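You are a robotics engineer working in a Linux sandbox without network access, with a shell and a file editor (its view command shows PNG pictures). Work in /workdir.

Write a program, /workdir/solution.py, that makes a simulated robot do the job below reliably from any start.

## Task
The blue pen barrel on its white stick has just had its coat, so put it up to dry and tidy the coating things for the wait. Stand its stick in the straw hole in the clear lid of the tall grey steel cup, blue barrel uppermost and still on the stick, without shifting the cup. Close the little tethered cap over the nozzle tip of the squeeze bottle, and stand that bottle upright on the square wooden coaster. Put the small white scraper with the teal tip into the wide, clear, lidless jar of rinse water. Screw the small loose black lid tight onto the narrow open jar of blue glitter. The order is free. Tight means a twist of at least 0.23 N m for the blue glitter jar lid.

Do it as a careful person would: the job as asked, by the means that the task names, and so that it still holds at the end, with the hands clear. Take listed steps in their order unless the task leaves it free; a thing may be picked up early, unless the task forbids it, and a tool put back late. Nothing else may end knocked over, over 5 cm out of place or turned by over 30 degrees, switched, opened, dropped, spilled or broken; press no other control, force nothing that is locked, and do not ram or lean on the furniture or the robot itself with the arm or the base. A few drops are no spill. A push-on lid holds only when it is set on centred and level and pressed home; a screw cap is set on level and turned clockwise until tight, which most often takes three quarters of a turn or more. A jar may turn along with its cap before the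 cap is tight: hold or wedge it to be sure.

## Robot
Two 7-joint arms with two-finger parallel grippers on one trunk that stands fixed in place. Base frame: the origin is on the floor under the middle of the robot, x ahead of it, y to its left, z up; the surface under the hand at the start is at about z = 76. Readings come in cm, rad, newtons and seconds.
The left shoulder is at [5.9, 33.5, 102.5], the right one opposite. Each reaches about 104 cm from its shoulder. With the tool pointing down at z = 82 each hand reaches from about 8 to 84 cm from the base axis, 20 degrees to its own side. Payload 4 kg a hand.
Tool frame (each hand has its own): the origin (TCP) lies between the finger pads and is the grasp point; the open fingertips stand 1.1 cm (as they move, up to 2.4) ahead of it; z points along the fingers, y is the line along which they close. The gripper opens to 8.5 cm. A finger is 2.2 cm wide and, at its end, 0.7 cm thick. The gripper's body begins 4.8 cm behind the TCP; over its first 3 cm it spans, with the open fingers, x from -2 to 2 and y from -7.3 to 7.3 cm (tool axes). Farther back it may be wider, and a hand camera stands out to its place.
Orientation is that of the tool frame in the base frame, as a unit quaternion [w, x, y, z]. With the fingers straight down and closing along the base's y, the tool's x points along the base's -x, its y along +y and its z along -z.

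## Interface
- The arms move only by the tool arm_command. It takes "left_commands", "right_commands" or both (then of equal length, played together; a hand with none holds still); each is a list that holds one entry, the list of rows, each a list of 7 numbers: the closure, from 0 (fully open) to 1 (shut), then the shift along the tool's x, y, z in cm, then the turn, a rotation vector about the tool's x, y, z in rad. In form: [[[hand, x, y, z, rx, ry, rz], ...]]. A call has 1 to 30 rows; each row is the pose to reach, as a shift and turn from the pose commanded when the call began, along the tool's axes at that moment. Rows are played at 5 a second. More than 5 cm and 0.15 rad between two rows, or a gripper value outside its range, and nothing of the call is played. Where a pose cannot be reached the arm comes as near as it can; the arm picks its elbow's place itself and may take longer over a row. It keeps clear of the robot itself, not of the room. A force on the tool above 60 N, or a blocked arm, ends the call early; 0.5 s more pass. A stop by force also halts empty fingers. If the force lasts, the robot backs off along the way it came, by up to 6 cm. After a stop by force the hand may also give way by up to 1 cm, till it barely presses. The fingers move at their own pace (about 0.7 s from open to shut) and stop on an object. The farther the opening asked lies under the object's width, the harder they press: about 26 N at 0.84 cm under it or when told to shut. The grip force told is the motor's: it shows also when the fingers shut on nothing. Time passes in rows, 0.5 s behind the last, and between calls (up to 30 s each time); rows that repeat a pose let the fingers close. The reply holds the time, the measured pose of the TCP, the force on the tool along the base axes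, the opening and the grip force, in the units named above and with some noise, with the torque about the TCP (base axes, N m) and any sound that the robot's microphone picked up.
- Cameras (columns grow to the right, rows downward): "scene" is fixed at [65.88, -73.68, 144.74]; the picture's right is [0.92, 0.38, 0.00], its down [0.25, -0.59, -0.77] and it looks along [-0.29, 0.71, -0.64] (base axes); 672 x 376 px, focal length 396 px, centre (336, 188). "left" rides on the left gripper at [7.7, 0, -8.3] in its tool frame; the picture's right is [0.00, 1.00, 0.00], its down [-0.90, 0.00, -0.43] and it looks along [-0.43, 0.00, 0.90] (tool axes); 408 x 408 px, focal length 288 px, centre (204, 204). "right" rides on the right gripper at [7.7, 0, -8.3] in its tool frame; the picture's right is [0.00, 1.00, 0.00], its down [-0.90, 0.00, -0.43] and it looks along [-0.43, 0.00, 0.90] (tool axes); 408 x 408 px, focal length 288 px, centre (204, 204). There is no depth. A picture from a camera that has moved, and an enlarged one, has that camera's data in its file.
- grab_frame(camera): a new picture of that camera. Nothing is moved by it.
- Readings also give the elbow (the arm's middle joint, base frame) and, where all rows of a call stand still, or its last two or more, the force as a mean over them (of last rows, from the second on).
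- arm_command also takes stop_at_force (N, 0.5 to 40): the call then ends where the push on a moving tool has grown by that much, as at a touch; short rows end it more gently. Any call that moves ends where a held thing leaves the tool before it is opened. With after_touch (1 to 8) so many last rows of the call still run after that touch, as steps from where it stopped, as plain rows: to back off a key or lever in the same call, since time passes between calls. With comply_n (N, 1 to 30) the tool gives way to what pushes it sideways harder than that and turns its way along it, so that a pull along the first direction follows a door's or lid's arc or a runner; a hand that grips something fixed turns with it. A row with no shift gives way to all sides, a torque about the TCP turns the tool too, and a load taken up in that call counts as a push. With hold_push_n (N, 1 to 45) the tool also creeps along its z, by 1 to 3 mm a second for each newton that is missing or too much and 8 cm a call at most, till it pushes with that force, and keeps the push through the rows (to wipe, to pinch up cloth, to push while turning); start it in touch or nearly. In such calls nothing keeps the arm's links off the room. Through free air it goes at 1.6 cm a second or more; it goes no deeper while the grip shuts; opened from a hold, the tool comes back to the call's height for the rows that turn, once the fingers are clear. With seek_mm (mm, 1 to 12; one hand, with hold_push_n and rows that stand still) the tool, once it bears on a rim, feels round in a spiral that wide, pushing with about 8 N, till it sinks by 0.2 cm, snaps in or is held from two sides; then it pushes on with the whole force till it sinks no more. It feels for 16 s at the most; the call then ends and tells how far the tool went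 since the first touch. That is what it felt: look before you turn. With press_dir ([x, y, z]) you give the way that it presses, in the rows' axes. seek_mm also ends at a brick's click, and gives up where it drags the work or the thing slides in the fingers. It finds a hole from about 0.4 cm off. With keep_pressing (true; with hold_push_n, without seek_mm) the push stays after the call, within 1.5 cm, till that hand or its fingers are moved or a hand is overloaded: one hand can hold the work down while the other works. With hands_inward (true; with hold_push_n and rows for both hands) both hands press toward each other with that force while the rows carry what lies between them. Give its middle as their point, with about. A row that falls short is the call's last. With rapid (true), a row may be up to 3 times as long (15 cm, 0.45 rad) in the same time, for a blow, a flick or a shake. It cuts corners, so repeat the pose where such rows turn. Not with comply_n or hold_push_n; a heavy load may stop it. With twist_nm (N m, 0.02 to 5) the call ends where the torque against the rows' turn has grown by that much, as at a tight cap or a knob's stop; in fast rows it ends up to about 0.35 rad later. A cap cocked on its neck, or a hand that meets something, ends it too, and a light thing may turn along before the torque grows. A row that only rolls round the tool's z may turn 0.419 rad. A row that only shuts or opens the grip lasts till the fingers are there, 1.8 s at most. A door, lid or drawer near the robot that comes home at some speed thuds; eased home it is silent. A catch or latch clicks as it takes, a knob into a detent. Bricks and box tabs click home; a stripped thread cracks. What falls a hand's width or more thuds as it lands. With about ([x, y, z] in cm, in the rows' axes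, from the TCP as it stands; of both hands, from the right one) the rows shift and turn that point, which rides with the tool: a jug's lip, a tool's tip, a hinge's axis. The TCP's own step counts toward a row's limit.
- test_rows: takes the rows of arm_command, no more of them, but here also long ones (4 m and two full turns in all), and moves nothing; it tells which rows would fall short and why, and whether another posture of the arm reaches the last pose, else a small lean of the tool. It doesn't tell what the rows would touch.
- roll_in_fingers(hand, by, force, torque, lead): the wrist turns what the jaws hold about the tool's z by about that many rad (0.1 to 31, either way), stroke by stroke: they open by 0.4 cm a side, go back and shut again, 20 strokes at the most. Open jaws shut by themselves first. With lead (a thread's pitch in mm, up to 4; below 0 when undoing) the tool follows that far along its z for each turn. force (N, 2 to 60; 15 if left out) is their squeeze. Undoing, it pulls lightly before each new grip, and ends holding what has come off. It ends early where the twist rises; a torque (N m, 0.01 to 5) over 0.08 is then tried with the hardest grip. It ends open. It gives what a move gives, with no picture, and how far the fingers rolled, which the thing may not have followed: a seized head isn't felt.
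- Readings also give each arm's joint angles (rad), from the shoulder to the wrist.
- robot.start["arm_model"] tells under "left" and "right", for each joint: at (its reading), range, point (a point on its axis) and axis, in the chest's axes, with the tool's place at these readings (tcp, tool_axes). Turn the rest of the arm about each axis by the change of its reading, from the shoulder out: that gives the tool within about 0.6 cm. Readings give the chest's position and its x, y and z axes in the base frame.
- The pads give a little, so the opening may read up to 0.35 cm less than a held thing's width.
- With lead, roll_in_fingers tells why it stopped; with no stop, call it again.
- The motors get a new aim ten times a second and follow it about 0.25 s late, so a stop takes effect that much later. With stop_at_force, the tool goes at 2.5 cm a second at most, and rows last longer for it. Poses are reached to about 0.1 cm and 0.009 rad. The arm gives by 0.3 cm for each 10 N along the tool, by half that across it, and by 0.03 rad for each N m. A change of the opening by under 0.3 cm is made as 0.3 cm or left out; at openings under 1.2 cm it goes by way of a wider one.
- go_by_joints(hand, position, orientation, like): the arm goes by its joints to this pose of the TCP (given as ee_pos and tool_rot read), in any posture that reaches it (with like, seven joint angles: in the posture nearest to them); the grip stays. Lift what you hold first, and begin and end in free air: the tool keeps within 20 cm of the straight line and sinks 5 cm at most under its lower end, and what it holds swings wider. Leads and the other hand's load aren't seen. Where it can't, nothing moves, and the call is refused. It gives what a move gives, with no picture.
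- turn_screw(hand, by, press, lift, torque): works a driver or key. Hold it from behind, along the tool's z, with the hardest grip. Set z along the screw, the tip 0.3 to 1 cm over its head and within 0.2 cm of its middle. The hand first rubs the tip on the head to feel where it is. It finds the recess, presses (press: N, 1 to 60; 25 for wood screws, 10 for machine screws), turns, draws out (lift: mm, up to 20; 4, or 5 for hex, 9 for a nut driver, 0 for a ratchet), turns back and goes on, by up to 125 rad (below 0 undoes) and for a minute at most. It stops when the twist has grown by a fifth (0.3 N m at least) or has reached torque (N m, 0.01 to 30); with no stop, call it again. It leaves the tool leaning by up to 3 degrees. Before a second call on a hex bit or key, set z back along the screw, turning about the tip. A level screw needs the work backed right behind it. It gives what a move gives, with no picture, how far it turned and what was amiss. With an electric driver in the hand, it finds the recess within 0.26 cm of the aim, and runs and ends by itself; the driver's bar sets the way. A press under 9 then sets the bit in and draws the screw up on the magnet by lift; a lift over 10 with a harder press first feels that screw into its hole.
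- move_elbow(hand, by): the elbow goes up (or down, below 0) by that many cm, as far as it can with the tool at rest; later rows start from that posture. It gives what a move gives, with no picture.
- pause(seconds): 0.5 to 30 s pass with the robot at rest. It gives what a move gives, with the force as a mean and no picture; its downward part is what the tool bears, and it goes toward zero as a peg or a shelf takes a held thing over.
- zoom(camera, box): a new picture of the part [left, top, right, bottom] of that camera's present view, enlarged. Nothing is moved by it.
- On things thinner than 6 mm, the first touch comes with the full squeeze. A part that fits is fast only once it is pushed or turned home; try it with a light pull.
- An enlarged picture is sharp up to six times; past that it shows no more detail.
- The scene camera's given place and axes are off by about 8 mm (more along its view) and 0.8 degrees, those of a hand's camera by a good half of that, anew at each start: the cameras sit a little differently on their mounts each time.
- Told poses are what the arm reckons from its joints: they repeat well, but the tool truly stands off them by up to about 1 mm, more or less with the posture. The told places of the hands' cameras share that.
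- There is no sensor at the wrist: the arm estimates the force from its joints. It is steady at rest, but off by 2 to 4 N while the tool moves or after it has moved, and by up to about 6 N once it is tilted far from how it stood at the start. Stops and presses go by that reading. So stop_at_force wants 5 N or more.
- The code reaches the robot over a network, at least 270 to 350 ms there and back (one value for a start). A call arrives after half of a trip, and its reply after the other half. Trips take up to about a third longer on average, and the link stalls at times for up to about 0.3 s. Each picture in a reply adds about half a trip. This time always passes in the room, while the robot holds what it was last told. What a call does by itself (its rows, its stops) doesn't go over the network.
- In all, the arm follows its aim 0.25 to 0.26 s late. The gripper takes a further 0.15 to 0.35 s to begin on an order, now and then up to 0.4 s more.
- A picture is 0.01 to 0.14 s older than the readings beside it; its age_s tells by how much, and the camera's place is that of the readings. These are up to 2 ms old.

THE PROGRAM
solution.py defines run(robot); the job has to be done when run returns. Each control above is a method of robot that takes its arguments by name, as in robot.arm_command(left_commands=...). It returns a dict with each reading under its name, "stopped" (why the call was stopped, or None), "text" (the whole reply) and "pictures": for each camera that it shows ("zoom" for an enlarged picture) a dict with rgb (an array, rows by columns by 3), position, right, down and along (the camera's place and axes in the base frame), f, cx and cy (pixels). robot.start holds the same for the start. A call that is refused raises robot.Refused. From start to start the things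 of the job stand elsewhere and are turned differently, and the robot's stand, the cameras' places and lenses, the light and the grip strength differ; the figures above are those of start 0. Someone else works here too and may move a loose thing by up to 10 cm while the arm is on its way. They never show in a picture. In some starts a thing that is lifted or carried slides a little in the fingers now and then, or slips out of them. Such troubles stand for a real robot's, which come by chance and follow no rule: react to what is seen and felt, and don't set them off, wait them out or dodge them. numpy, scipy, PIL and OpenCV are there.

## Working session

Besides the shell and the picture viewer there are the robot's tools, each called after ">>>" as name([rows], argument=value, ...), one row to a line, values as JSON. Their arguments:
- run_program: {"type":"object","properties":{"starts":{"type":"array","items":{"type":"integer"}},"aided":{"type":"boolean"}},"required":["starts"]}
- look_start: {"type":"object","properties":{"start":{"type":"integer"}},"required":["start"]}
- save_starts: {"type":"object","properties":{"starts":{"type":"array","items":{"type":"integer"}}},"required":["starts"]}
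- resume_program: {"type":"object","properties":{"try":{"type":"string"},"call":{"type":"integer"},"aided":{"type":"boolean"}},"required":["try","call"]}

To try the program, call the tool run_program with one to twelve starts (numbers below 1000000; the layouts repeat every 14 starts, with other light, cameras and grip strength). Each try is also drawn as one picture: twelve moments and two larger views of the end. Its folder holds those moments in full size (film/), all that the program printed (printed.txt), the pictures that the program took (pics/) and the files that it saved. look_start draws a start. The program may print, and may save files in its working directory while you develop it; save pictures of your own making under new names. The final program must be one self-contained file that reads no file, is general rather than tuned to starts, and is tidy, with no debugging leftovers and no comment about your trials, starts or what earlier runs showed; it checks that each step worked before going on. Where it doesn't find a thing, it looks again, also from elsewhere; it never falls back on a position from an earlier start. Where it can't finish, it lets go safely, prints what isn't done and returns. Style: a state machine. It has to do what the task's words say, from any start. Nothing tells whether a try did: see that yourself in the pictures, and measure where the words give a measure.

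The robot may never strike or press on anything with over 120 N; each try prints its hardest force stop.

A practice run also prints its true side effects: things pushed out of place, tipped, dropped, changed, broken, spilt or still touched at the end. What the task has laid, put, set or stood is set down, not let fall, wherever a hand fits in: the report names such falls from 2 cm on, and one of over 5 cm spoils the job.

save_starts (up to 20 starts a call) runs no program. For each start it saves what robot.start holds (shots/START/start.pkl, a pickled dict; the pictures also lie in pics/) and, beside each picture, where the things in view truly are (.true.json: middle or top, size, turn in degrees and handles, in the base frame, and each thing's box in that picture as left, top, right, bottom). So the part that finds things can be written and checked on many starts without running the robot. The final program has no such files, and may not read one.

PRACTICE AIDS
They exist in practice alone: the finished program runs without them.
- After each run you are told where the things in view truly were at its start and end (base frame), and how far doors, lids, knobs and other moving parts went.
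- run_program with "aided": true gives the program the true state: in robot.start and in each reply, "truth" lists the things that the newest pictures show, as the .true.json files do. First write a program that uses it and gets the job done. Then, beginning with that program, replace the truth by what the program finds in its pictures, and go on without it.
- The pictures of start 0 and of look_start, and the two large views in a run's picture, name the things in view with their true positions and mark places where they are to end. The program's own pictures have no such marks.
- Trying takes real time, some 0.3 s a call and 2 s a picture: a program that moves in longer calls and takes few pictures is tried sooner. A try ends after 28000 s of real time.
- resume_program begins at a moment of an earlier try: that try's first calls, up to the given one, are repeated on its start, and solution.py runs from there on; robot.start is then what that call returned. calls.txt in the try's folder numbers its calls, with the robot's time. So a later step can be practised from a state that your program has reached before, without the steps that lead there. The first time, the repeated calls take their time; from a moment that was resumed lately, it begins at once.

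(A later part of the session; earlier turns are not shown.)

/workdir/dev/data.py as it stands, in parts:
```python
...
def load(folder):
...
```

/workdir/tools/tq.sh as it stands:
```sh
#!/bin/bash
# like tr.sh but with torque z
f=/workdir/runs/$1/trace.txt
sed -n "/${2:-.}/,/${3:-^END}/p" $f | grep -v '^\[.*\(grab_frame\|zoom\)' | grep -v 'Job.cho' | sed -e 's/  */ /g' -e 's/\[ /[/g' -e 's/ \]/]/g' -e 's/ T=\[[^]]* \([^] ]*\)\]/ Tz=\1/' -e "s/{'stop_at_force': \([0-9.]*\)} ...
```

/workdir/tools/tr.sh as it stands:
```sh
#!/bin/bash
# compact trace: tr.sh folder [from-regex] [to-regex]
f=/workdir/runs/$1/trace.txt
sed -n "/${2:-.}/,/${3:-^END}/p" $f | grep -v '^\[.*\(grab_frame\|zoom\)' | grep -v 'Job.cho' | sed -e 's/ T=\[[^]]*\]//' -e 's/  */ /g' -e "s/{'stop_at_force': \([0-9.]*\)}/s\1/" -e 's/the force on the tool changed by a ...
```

View /workdir/start0/pics/000_scene.png

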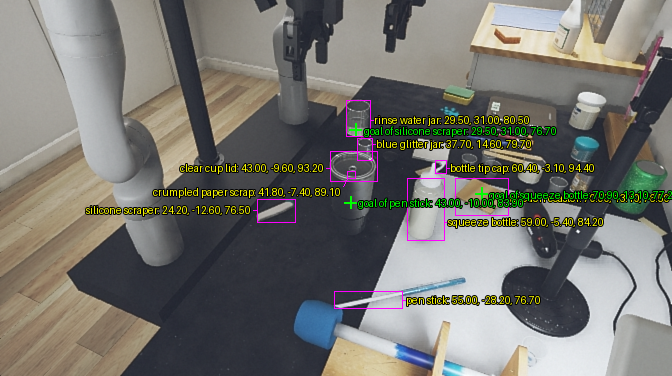

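```bash
cd /workdir && tools/tq.sh 010_start5 StandPen.aim | grep -v ' go_ ' | head -48; echo; tools/tq.sh 010_start4 CloseGlitterJar.seat Job.recover | head -40
```

```text
== StandPen.aim
 fit cup0 pics=[55, 56] 0.65 at [42.88 -9.86 76.] err=[-0.12 0.14]
 fit cup0 pics=[55, 56] 0.65 at [42.89 -9.86 76.] err=[-0.11 0.14]
 fit pen0 pics=[55, 56] 0.62 at [42.94 -10.1 110.81] err=[1.54 -2.77] da=-44
 fit pen0 pics=[55, 56] 0.74 at [42.84 -9.89 111.22] err=[1.44 -2.56] da=-4
== StandPen.insert
[220] r p=[43.96 -11.68 107.7] F=[0.5 -0.7 -1.6] Tz=-0.02 w=0.68 gf=8.0 s12 
 ~~ pen stick:[43.0, -9.9, 104.4] y-150.0 t2
[221] r p=[43.97 -11.69 105.82] F=[-1.4 -0.5 -2.7] Tz=-0.29 w=0.68 gf=7.0 s5.5 ['stopped in row 9 (right hand): FORCE']
 ~~ pen stick:[43.0, -9.9, 102.7] y-150.0 t3
[222] r p=[43.98 -11.77 111.21] F=[-0.8 -0.7 -2.2] Tz=-0.14 w=0.68 gf=7.1 
 ~~ pen stick:[43.0, -10.0, 108.1] y-150.0 t3
== StandPen.aim
 fit cup0 pics=[57, 58] 0.65 at [42.87 -9.88 76.] err=[-0.13 0.12]
 fit cup0 pics=[57, 58] 0.65 at [42.87 -9.87 76.] err=[-0.13 0.13]
 fit pen0 pics=[57, 58] 0.53 UNSURE at [42.98 -9.94 110.8] err=[1.58 -2.71] da=-39
 fit pen0 pics=[57, 58] 0.72 at [42.83 -9.74 111.28] err=[1.43 -2.51] da=8
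== StandPen.insert
[228] r p=[44.02 -11.9 107.05] F=[-1.3 -0.2 -1.4] Tz=-0.09 w=0.68 gf=7.5 s12 
 ~~ pen stick:[43.0, -10.0, 104.0] y-150.0 t1
[229] r p=[44.04 -11.94 98.1] F=[-0.2 -1. -2.8] Tz=-0.29 w=0.68 gf=7.5 s5.5 
 ~~ pen stick:[43.0, -10.0, 95.1] y-150.0 t1
[230] r p=[44.08 -11.91 95.87] F=[-0.8 -0.5 -0.1] Tz=-0.07 w=0.68 gf=7.3 s5.5 
 ~~ pen stick:[43.0, -10.0, 92.8] y-149.0 t0
[231] r p=[44.09 -11.96 95.69] F=[-0.1 -0.8 -2.8] Tz=0.02 w=1.36 gf=0.2 
 ~~ pen stick:[42.9, -10.1, 93.3] y-149.0 t0
[232] r p=[44.09 -11.95 95.7] F=[-0.3 -0.8 -2.7] Tz=-0.02 w=5.52 gf=0.1 
[233] r p=[47.56 -17.96 97.54] F=[0.3 -0.6 -3.] Tz=0.06 w=5.52 gf=0.0 
== StandPen.check
== StandPen.keep_clear
 fit pen0 pics=[59] 0.84 at [42.02 -9.44 98.86] err=[0.77 -2.08] da=32
== Job.stand_clear
== Job.report
END clock 698.5 cpu 63.868727153

== CloseGlitterJar.seat
[66] l p=[30.63 0.86 87.06] F=[1. 0.3 -0.8] Tz=0.14 w=4.76 gf=41.4 s12 
 ~~ r jar lid:[30.6, 0.9, 85.4] y-73.0 t0
 fit black lid0 pics=[23, 24] 0.28 UNSURE at [30.64 0.83 84.66] err=[0.04 -0.07]
 fit black lid0 pics=[23, 24] 0.39 at [30.26 0.8 84.48] err=[-0.34 -0.1]
[69] l p=[30.39 0.9 86.92] F=[2.4 -0.7 0.1] Tz=-0.11 w=4.76 gf=41.6 s12 ['stopped in row 4 (left hand): FORCE (hand on the other arm)']
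 ~~ itter jar:[30.3, 0.9, 79.8] y-166.0 t2
 ~~ r jar lid:[31.0, 1.0, 85.4] y-74.0 t22
!! TROUBLE the left hand did not get through: stopped in row 4 (left hand): FORCE (hand on the other arm); the commanded pose now lies on the row's line, as far along as 
== Job.recover
== CloseGlitterJar.seat
[122] l p=[30.62 0.94 87.14] F=[0.1 -0.6 -0.5] Tz=0.24 w=4.76 gf=41.4 s12 
 ~~ r jar lid:[30.7, 1.0, 85.4] y-73.0 t0
 fit black lid0 pics=[39, 40] 0.30 UNSURE at [30.54 0.97 84.74] err=[-0.16 -0.03]
 fit black lid0 pics=[39, 40] 0.41 at [30.53 0.83 84.93] err=[-0.17 -0.17]
[125] l p=[30.21 0.81 86.68] F=[2.8 -1.5 0.9] Tz=-0.02 w=4.76 gf=41.4 s12 ['left hand out of reach, approached as far as the arm can: row 4 (row 4: the arm would meet the
 ~~ itter jar:[30.2, 1.0, 79.8] y-165.0 t2
 ~~ r jar lid:[31.0, 0.9, 85.1] y-74.0 t22
!! TROUBLE the left hand did not get through: stopped in row 4 (left hand): FORCE (hand on the other arm); the commanded pose now lies on the row's line, as far along as 
== Job.recover
== CloseGlitterJar.seat
[250] l p=[30.28 0.9 87.15] F=[0.5 -0.4 -1.4] Tz=0.26 w=4.65 gf=41.1 s12 
 ~~ r jar lid:[30.4, 1.0, 85.4] y-168.0 t0
 fit black lid0 pics=[76, 77] 0.30 UNSURE at [30.29 0.89 84.68] err=[-0.11 -0.11]
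 fit black lid0 pics=[76, 77] 0.41 at [29.84 0.79 84.16] err=[-0.56 -0.21]
[253] l p=[29.92 0.84 87.3] F=[8.6 -0.2 3.4] Tz=-0.23 w=4.65 gf=41.8 s12 
 ~~ itter jar:[30.0, 1.0, 79.8] y-164.0 t1
 ~~ r jar lid:[30.7, 1.1, 85.7] y-169.0 t24
[254] l p=[29.94 0.67 87.1] F=[3.5 -1.2 0.] Tz=0.15 w=4.65 gf=41.2 s5.5 ['stopped in row 8 (left hand): FORCE (hand on the other arm)']
[255] l p=[31.61 1.02 86.33] F=[-1.7 1.3 8.4] Tz=0.11 w=4.65 gf=42.1 {'hold_push_n': 8, 'seek_mm': 7} ['the left tool went since the first touch: [1.34, 0.31, -0.08]']
 ~~ r jar lid:[32.4, 1.2, 84.7] y-164.0 t23
== CloseGlitterJar.seat
[256] l p=[29.76 0.7 87.41] F=[4.6 -0.4 -0.4] Tz=-0.03 w=4.65 gf=41.8 s12 
 ~~ r jar lid:[30.6, 0.9, 85.8] y-165.0 t24
 fit black lid0 pics=[78, 79] 0.25 UNSURE at [30.51 0.83 84.5] err=[-0.09 -0.07]
 fit black lid0 pics=[78, 79] 0.39 at [30.34 0.84 84.34] err=[-0.26 -0.06]
[259] l p=[30.94 1.09 87.25] F=[0. -1.5 -2.] Tz=0.05 w=4.65 gf=41.7 s12 
 ~~ r jar lid:[31.0, 1.1, 85.5] y-165.0 t1
[260] l p=[30.93 1.13 85.91] F=[1.2 0.5 -0.2] Tz=0.39 w=4.65 gf=41.8 s5.5 ['stopped in row 17 (left hand): FORCE']
 ~~ r jar lid:[31.0, 1.2, 84.1] y-165.0 t1
```

```bash
cd /workdir && python3 - <<'E'
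import json,glob
for n in range(14):
    tr={t['name']:t for f in glob.glob(f'shots/{n}/pics/*.true.json') for t in json.load(open(f))['things']}
    g=lambda k:(tuple(tr[k]['centre'][:2]) if k in tr else None)
    print(n,'cup',g('clear cup lid'),'jar',g('blue glitter jar'),'water',g('rinse water jar'),'scr',g('silicone scraper'),tr.get('silicone scraper',{}).get('yaw'),'bot',g('squeeze bottle'),'coa',g('wooden coaster'),'pen',g('pen stick'))
E
```

```text
0 cup (43.0, -9.6) jar (37.7, 14.6) water (29.5, 31.0) scr (24.2, -12.6) 53.0 bot (59.0, -5.4) coa (70.9, 13.1) pen (55.0, -28.2)
1 cup (43.0, -9.6) jar (41.8, 31.4) water (32.9, 29.1) scr (27.7, 15.1) -177.0 bot (58.4, -7.7) coa (60.3, 11.5) pen (55.0, -28.2)
2 cup (48.0, -4.6) jar (46.1, 10.9) water (29.3, 41.1) scr (34.5, -8.3) 80.0 bot (65.3, -2.4) coa (69.4, 16.0) pen (60.0, -23.2)
3 cup (43.0, -9.6) jar (34.3, -9.8) water (22.7, 31.3) scr (31.3, 8.0) 26.0 bot (69.8, -10.1) coa (66.1, 9.1) pen (55.0, -28.2)
4 cup (43.0, -9.6) jar (30.6, 0.9) water (41.5, 37.0) scr (44.7, 10.7) 18.0 bot (74.0, 13.1) coa (61.5, -4.9) pen (55.0, -28.2)
5 cup (43.0, -9.6) jar (30.2, -6.2) water (28.2, 42.2) scr (42.2, 10.3) 78.0 bot (63.6, -7.7) coa (63.9, 12.1) pen (55.0, -28.2)
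6 cup (48.0, -9.6) jar (37.9, 12.1) water (30.9, 30.6) scr (38.8, 1.7) 124.0 bot (78.2, 12.3) coa (64.8, 4.1) pen (60.0, -28.2)
7 cup (43.0, -9.6) jar (34.7, 8.9) water (25.1, 25.8) scr (26.9, 7.0) 72.0 bot (64.0, -4.1) coa (59.8, 12.8) pen (55.0, -28.2)
8 cup (43.0, -9.6) jar (35.5, 0.4) water (33.5, 46.5) scr (25.2, 12.4) -26.0 bot (57.6, -9.6) coa (60.8, 2.5) pen (55.0, -28.2)
9 cup (43.0, -9.6) jar (32.9, -3.8) water (34.6, 44.7) scr (33.6, 16.9) -153.0 bot (60.0, -10.0) coa (60.5, 9.4) pen (55.0, -28.2)
10 cup (43.0, -14.6) jar (24.9, -5.7) water (29.4, 29.1) scr (37.6, 6.9) -91.0 bot (71.8, -5.2) coa (65.2, 5.3) pen (55.0, -33.2)
11 cup (43.0, -4.6) jar (32.6, -0.1) water (35.8, 54.0) scr (28.0, 12.5) -75.0 bot (71.9, 2.0) coa (60.0, 7.8) pen (55.0, -23.2)
12 cup (43.0, -9.6) jar (33.2, 11.3) water (43.5, 6.2) scr (30.2, -2.8) 168.0 bot (72.1, 13.9) coa (59.7, 4.3) pen (55.0, -28.2)
13 cup (48.0, -14.6) jar (36.8, -16.6) water (37.4, 25.1) scr (50.9, 1.3) 34.0 bot (76.9, 5.5) coa (68.7, -6.4) pen (60.0, -33.2)
```

```bash
cd /workdir && for s in 0 3 5; do tools/tq.sh 010_start$s StandPen.pick StandPen.aim | grep -v ' fit ' | head -12; done; grep -h "Scraper.pick" -A16 runs/010_start5/trace.txt | grep -o "w=[0-9.]* gf=[0-9.]*" | tr '\n' ';'
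```

```text
== StandPen.pick
[213] r p=[45.24 -23.71 97.87] F=[-0.5 0.7 1.1] Tz=0.09 w=3.0 gf=0.1 
[214] go_ r p=[69.06 -7.9 105.58] F=[0.2 0.4 1.7] Tz=0.17 w=3.0 gf=0.0 dq=0.06 
[215] go_ r p=[58.19 -26.1 91.83] F=[-0.6 2. -0.8] Tz=0.16 w=3.0 gf=0.0 dq=0.06 
[217] r p=[57.84 -26.14 78.73] F=[1.1 0.8 -0.5] Tz=0.02 w=3.0 gf=0.1 s12 
[219] r p=[57.84 -26.13 78.78] F=[0.9 0.6 -0.5] Tz=0.02 w=1.04 gf=0.0 
[220] r p=[57.84 -26.13 78.78] F=[0.9 0.6 -0.4] Tz=0.01 w=0.68 gf=9.1 
[221] r p=[57.79 -26.08 91.8] F=[2.1 1.4 -0.8] Tz=-0.09 w=0.68 gf=8.8 
 ~~ pen stick:[54.9, -28.2, 89.7] y126.0 t90
== StandPen.carry
[222] go_ r p=[43.71 -20.7 114.69] F=[-0.5 0.6 -1.5] Tz=0.02 w=0.68 gf=8.9 dq=0.01 
 ~~ pen stick:[42.5, -19.7, 110.9] y-165.0 t18
== StandPen.pick
[229] r p=[45.26 -23.77 97.9] F=[0. 2.5 -0.6] Tz=-0.09 w=3.04 gf=0.1 
[230] go_ r p=[65.06 -2.67 106.8] F=[3.2 1.3 1.1] Tz=0.38 w=3.04 gf=0.1 dq=0.01 
[231] go_ r p=[58.14 -26.15 91.77] F=[0.4 1.6 -0.1] Tz=0.12 w=3.04 gf=0.0 dq=0.02 
[233] r p=[57.85 -26.21 78.85] F=[0.6 -0.7 1.] Tz=0.21 w=3.04 gf=0.1 s12 
[235] r p=[57.83 -26.22 78.83] F=[0.5 -0.9 1.] Tz=0.24 w=1.03 gf=0.1 
[236] r p=[57.83 -26.22 78.83] F=[0.4 -0.7 1.1] Tz=0.23 w=0.68 gf=13.1 
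[237] r p=[57.87 -26.26 91.78] F=[-0.5 0.2 -0.5] Tz=0.29 w=0.68 gf=12.6 
 ~~ pen stick:[55.1, -28.3, 89.7] y127.0 t90
== StandPen.carry
[238] go_ r p=[43.15 -20.8 114.79] F=[2.8 0.2 1.1] Tz=0.64 w=0.68 gf=13.0 dq=0.01 
 ~~ pen stick:[41.9, -19.8, 111.0] y-165.0 t19
== StandPen.pick
[205] r p=[48.72 -27.47 99.75] F=[0.3 0.6 -0.5] Tz=-0.04 w=3.0 gf=0.0 
[206] go_ r p=[58. -25.86 91.78] F=[0.2 1. -1.1] Tz=-0.05 w=3.0 gf=0.1 dq=0.03 
[208] r p=[57.57 -26.17 78.78] F=[0.4 -1.5 -0.5] Tz=0.03 w=3.0 gf=0.1 s12 
[210] r p=[57.6 -26.16 78.85] F=[0.4 -1.5 -0.7] Tz=0.04 w=1.08 gf=0.0 
[211] r p=[57.6 -26.16 78.85] F=[0.6 -1.1 -0.5] Tz=0.05 w=0.68 gf=7.5 
[212] r p=[57.64 -26.13 91.83] F=[-0.5 -0.3 -1.2] Tz=0.03 w=0.68 gf=7.4 
 ~~ pen stick:[55.0, -28.2, 89.8] y126.0 t92
== StandPen.carry
[213] go_ r p=[43.17 -20.63 113.8] F=[-1.6 0.4 -2.1] Tz=-0.25 w=0.68 gf=6.9 dq=0.02 
 ~~ pen stick:[42.0, -19.7, 110.2] y-164.0 t21
[214] go_ r p=[43.92 -11.85 111.16] F=[-0.1 -0.6 -2.7] Tz=-0.08 w=0.68 gf=6.7 dq=0.01 
w=4.44 gf=0.0;w=4.44 gf=0.1;w=4.44 gf=0.0;w=2.52 gf=0.0;w=2.2 gf=31.1;w=2.2 gf=30.8;w=2.2 gf=31.2;
```

```bash
cd /workdir && for s in 0 3 5; do tools/tq.sh 010_start$s CloseGlitterJar.tighten CloseGlitterJar.release | sed -e 's/p=\[[^]]*\] //' -e 's/ gf=.*TW/ TW/' -e 's/ gf=[0-9.]*//' -e 's/F=\[[^]]*\] //' -e 's/(.* hand): the t.*/STOP/' -e 's/^\[[0-9]*\] . //' -e 's/r jar lid:\[[^]]*\]//' | cut -c1-60 | tr '\n' '|'; echo; echo; done; ls runs; grep -h -m3 "mean" runs/010_start0/trace.txt | head -3
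```

```text
== CloseGlitterJar.tighten|Tz=-0.03 w=6.44 |Tz=-0.02 w=6.48 s12 |Tz=-0.11 w=4.76 |Tz=0.23 w=4.76 TW |Tz=-0.02 w=6.44 |Tz=-0.26 w=6.48 s12 |Tz=-0.19 w=4.76 |Tz=0.11 w=4.76 TW |Tz=-0.01 w=6.44 |Tz=-0.05 w=6.48 s12 |Tz=-0.35 w=6.0 |!! TROUBLE the fingers missed the lid on the jar|== Job.recover|Tz=0.03 w=8.24 | ~~ itter jar:[37.6, 14.6, 79.8] y123.0 t2| ~~  y123.0 t2|Tz=0.03 w=8.24 |[100] go_ l Tz=0.08 w=8.24 dq=0.04 |Tz=0.21 w=6.12 | ~~ itter jar:[37.7, 14.6, 79.7] y124.0 t0| ~~  y123.0 t0|Tz=-0.02 w=6.12 |[103] go_ r Tz=-0.16 w=6.12 dq=0.05 |[104] go_ r Tz=-0.13 w=6.12 dq=0.03 |[105] go_ r Tz=-0.1 w=6.12 dq=0.02 |== Job.survey|[106] go_ l Tz=-0.1 w=8.24 dq=0.02 |[108] go_ l Tz=-0.02 w=8.24 dq=0.18 |[110] go_ l Tz=0.03 w=8.24 dq=0.04 |[112] go_ l Tz=0.15 w=8.24 dq=0.02 |[114] go_ l Tz=0.02 w=8.24 dq=0.01 |[115] go_ r Tz=0.29 w=6.12 dq=0.03 |[117] go_ r Tz=0.16 w=6.12 dq=0.04 |[119] go_ r Tz=0.07 w=6.12 dq=0.02 |[121] go_ r Tz=0.06 w=6.12 dq=0.02 | fit phone stand0 pics=8 0.48 at [86.42 -14.74 76.]| fit cup0 pics=8 0.66 at [43. -10.06 76.] err=[0. -0.06]| fit water jar0 pics=8 0.63 at [29.46 30.95 76.] err=[-0.04 | fit glitter jar0 pics=8 0.35 UNSURE at [37.6 14.24 76.] err| fit glitter jar1 pics=8 0.58 at [37.68 14.56 76.] err=[-0.0| fit coaster0 pics=8 1.16 at [71.02 13.01 76.] err=[0.12 -0.| fit bottle0 pics=8 0.54 at [59. -5.37 76.] err=[-0. 0.03]| fit black lid0 pics=8 0.31 UNSURE at [81.65 26.71 76.] err=| fit scraper0 pics=8 0.45 UNSURE at [58.99 -24.71 76.5] err=| fit scraper1 pics=8 0.41 UNSURE at [57.78 -25.52 76.5] err=| fit pen0 pics=8 0.79 at [57.56 -26.31 76.68] err=[0.01 -0.0|== CloseGlitterJar.find|[123] go_ r Tz=0.04 w=6.12 dq=0.01 |[124] go_ l Tz=0.14 w=8.24 dq=0.01 | fit glitter jar1 pics=[37] 0.51 at [37.7 14.51 76.] err=[-0| fit glitter jar1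 pics=[37] 0.51 at [37.69 14.52 76.] err=[-|== CloseGlitterJar.hold|Tz=0.14 w=5.64 |[127] go_ l Tz=0.18 w=5.64 dq=0.03 | fit glitter jar1 pics=[38] 0.71 at [37.54 14.62 76.] err=[-| fit glitter jar1 pics=[38] 0.71 at [37.54 14.62 76.] err=[-|Tz=0.18 w=5.64 s12 | fit glitter jar1 pics=[39] 0.46 at [37.59 14.72 76.] err=[-| fit glitter jar1 pics=[39] 0.31 UNSURE at [33.36 27.9 76.] |Tz=0.19 w=4.4 |Tz=0.19 w=3.96 |== CloseGlitterJar.carry|[133] go_ r Tz=0. w=6.12 dq=0.01 |[134] go_ r Tz=0.1 w=6.12 dq=0.04 |== CloseGlitterJar.tighten|Tz=0.11 w=6.4 |Tz=0.08 w=6.44 s12 |Tz=0. w=4.64 |Tz=0.13 w=4.64 TW |Tz=0.11 w=6.44 |Tz=-0.23 w=6.48 s12 | ~~ itter jar:[37.5, 14.3, 79.8] y124.0 t0| ~~  y60.0 t0|Tz=-0.09 w=4.6 |Tz=0.16 w=4.6 TW ['stopped in row 12 STOP|Tz=0.2 w=6.4 |Tz=-0.18 w=6.44 s12 |Tz=-0.1 w=4.68 |Tz=-0.05 w=4.68 TW ['stopped in row 3 STOP|== CloseGlitterJar.release|

== CloseGlitterJar.tighten|Tz=-0.02 w=6.4 |Tz=-0.02 w=6.43 s12 |Tz=0.01 w=4.72 |Tz=0. w=4.72 TW |Tz=0.01 w=6.4 |Tz=-0.28 w=6.4 s12 |Tz=0.05 w=4.63 |Tz=0.09 w=4.63 TW |Tz=0.03 w=6.43 |Tz=-0.18 w=6.43 s12 |Tz=-0.03 w=4.63 |Tz=0.17 w=4.63 TW |Tz=0.04 w=6.43 |Tz=-0.31 w=6.43 s12 |Tz=-0.12 w=4.68 |Tz=0.02 w=4.68 TW ['stopped in row 12 STOP| ~~  y-112.0 t0|Tz=0.08 w=6.48 |Tz=-0.09 w=6.48 s12 |Tz=-0.05 w=4.68 |Tz=-0.13 w=4.68 TW ['stopped in row 3 STOP|== CloseGlitterJar.release|

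== CloseGlitterJar.tighten|Tz=0.1 w=6.44 |Tz=0.13 w=6.48 s12 |Tz=0.05 w=4.76 |Tz=0.17 w=4.76 TW |Tz=0.05 w=6.44 |Tz=-0.08 w=6.48 s12 |Tz=0.08 w=4.76 |Tz=0.33 w=4.76 TW |Tz=0.24 w=6.44 |Tz=-0.09 w=6.48 s12 |Tz=-0.45 w=6.08 |!! TROUBLE the fingers missed the lid on the jar|== Job.recover|Tz=-0.02 w=8.28 | ~~ itter jar:[30.1, -6.1, 79.8] y-163.0 t2|Tz=0.13 w=8.28 |[89] go_ l Tz=0.18 w=8.28 dq=0.05 |[90] go_ l Tz=0.25 w=8.28 dq=0.04 |Tz=0.19 w=6.16 | ~~ itter jar:[30.2, -6.1, 79.7] y-162.0 t0|Tz=0.02 w=6.16 |[93] go_ r Tz=0.05 w=6.16 dq=0.04 |[94] go_ r Tz=-0.09 w=6.16 dq=0.02 |== Job.survey|[95] go_ l Tz=0. w=8.28 dq=0.02 |[97] go_ l Tz=-0.22 w=8.28 dq=0.21 |[99] go_ l Tz=-0.17 w=8.28 dq=0.03 |[101] go_ l Tz=0.16 w=8.28 dq=0.00 |[103] go_ l Tz=0.09 w=8.28 dq=0.02 |[104] go_ r Tz=-0.2 w=6.16 dq=0.00 |[106] go_ r Tz=-0.09 w=6.16 dq=0.01 |[108] go_ r Tz=-0.23 w=6.16 dq=0.01 |[110] go_ r Tz=-0.05 w=6.16 dq=0.02 | fit phone stand0 pics=8 0.50 at [86.19 -14.64 76.]| fit cup0 pics=8 0.67 at [42.86 -10.03 76.] err=[-0.14 -0.03| fit water jar0 pics=8 0.56 at [28.11 42.25 76.] err=[-0.09 | fit glitter jar0 pics=8 0.32 UNSURE at [30.05 -6.52 76.] er| fit glitter jar1 pics=8 0.54 at [30.07 -6.12 76.] err=[-0.1| fit coaster0 pics=8 1.22 at [63.83 12.11 76.] err=[-0.07 0.| fit bottle0 pics=8 0.62 at [63.54 -7.68 76.] err=[-0.06 0.0| fit black lid0 pics=8 0.36 at [29.94 -6.09 76.] err=[-0.26 | fit scraper0 pics=8 0.45 UNSURE at [63.24 -21.19 76.5] err=| fit scraper1 pics=8 0.46 UNSURE at [64.74 -19.86 76.5] err=| fit pen0 pics=8 0.86 at [57.38 -26.24 76.68] err=[-0.17 0.0|== CloseGlitterJar.find|[112] go_ r Tz=-0.09 w=6.16 dq=0.01 | fit glitter jar1 pics=[33] 0.64 at [30.09 -6.13 76.] err=[-| fit glitter jar1 pics=[33] 0.64 at [30.09 -6.13 76.] err=[-|== CloseGlitterJar.hold|[114] go_ r Tz=-0.1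 w=6.16 dq=0.02 |Tz=0.15 w=5.56 |[116] go_ l Tz=-0.16 w=5.56 dq=0.01 | fit glitter jar1 pics=[34] 0.64 at [30.19 -5.99 76.] err=[-| fit glitter jar1 pics=[34] 0.64 at [30.19 -6. 76.] err=[-0.|Tz=-0.02 w=5.56 s12 | fit glitter jar1 pics=[35] 0.38 UNSURE at [29.99 -6.38 76.]| fit glitter jar1 pics=[35] 0.33 UNSURE at [17.83 -13.75 76.|Tz=-0.02 w=4.48 |Tz=-0.01 w=3.88 |== CloseGlitterJar.carry|[122] go_ r Tz=-0.24 w=6.16 dq=0.09 |[123] go_ r Tz=-0.08 w=6.16 dq=0.00 |== CloseGlitterJar.tighten|Tz=-0.09 w=6.44 |Tz=-0.17 w=6.52 s12 |Tz=0.22 w=4.76 |Tz=0.15 w=4.76 TW |Tz=0.08 w=6.44 |Tz=-0.36 w=6.48 s12 |Tz=-0.04 w=4.76 |Tz=0.34 w=4.76 TW | ~~  y-109.0 t0|Tz=-0.22 w=6.48 |Tz=-0.42 w=6.48 s12 |Tz=-0.21 w=4.76 |Tz=-0.34 w=4.76 TW ['stopped in row 3 STOP|Tz=-0.2 w=6.44 |Tz=0. w=6.44 s12 |Tz=-0.12 w=4.68 |Tz=-0.43 w=4.68 TW ['stopped in row 3 STOP|== CloseGlitterJar.release|

002_start0
003_start0
004_start0
005_start0
005_start1
005_start2
006_start0
006_start1
006_start10
006_start11
006_start2
006_start3
006_start4
006_start5
006_start6
006_start7
006_start8
006_start9
007_start0
007_start4
007_start5
007_start8
008_start8
009_start0
009_start2
009_start5
009_start7
010_start0
010_start3
010_start4
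010_start5
```

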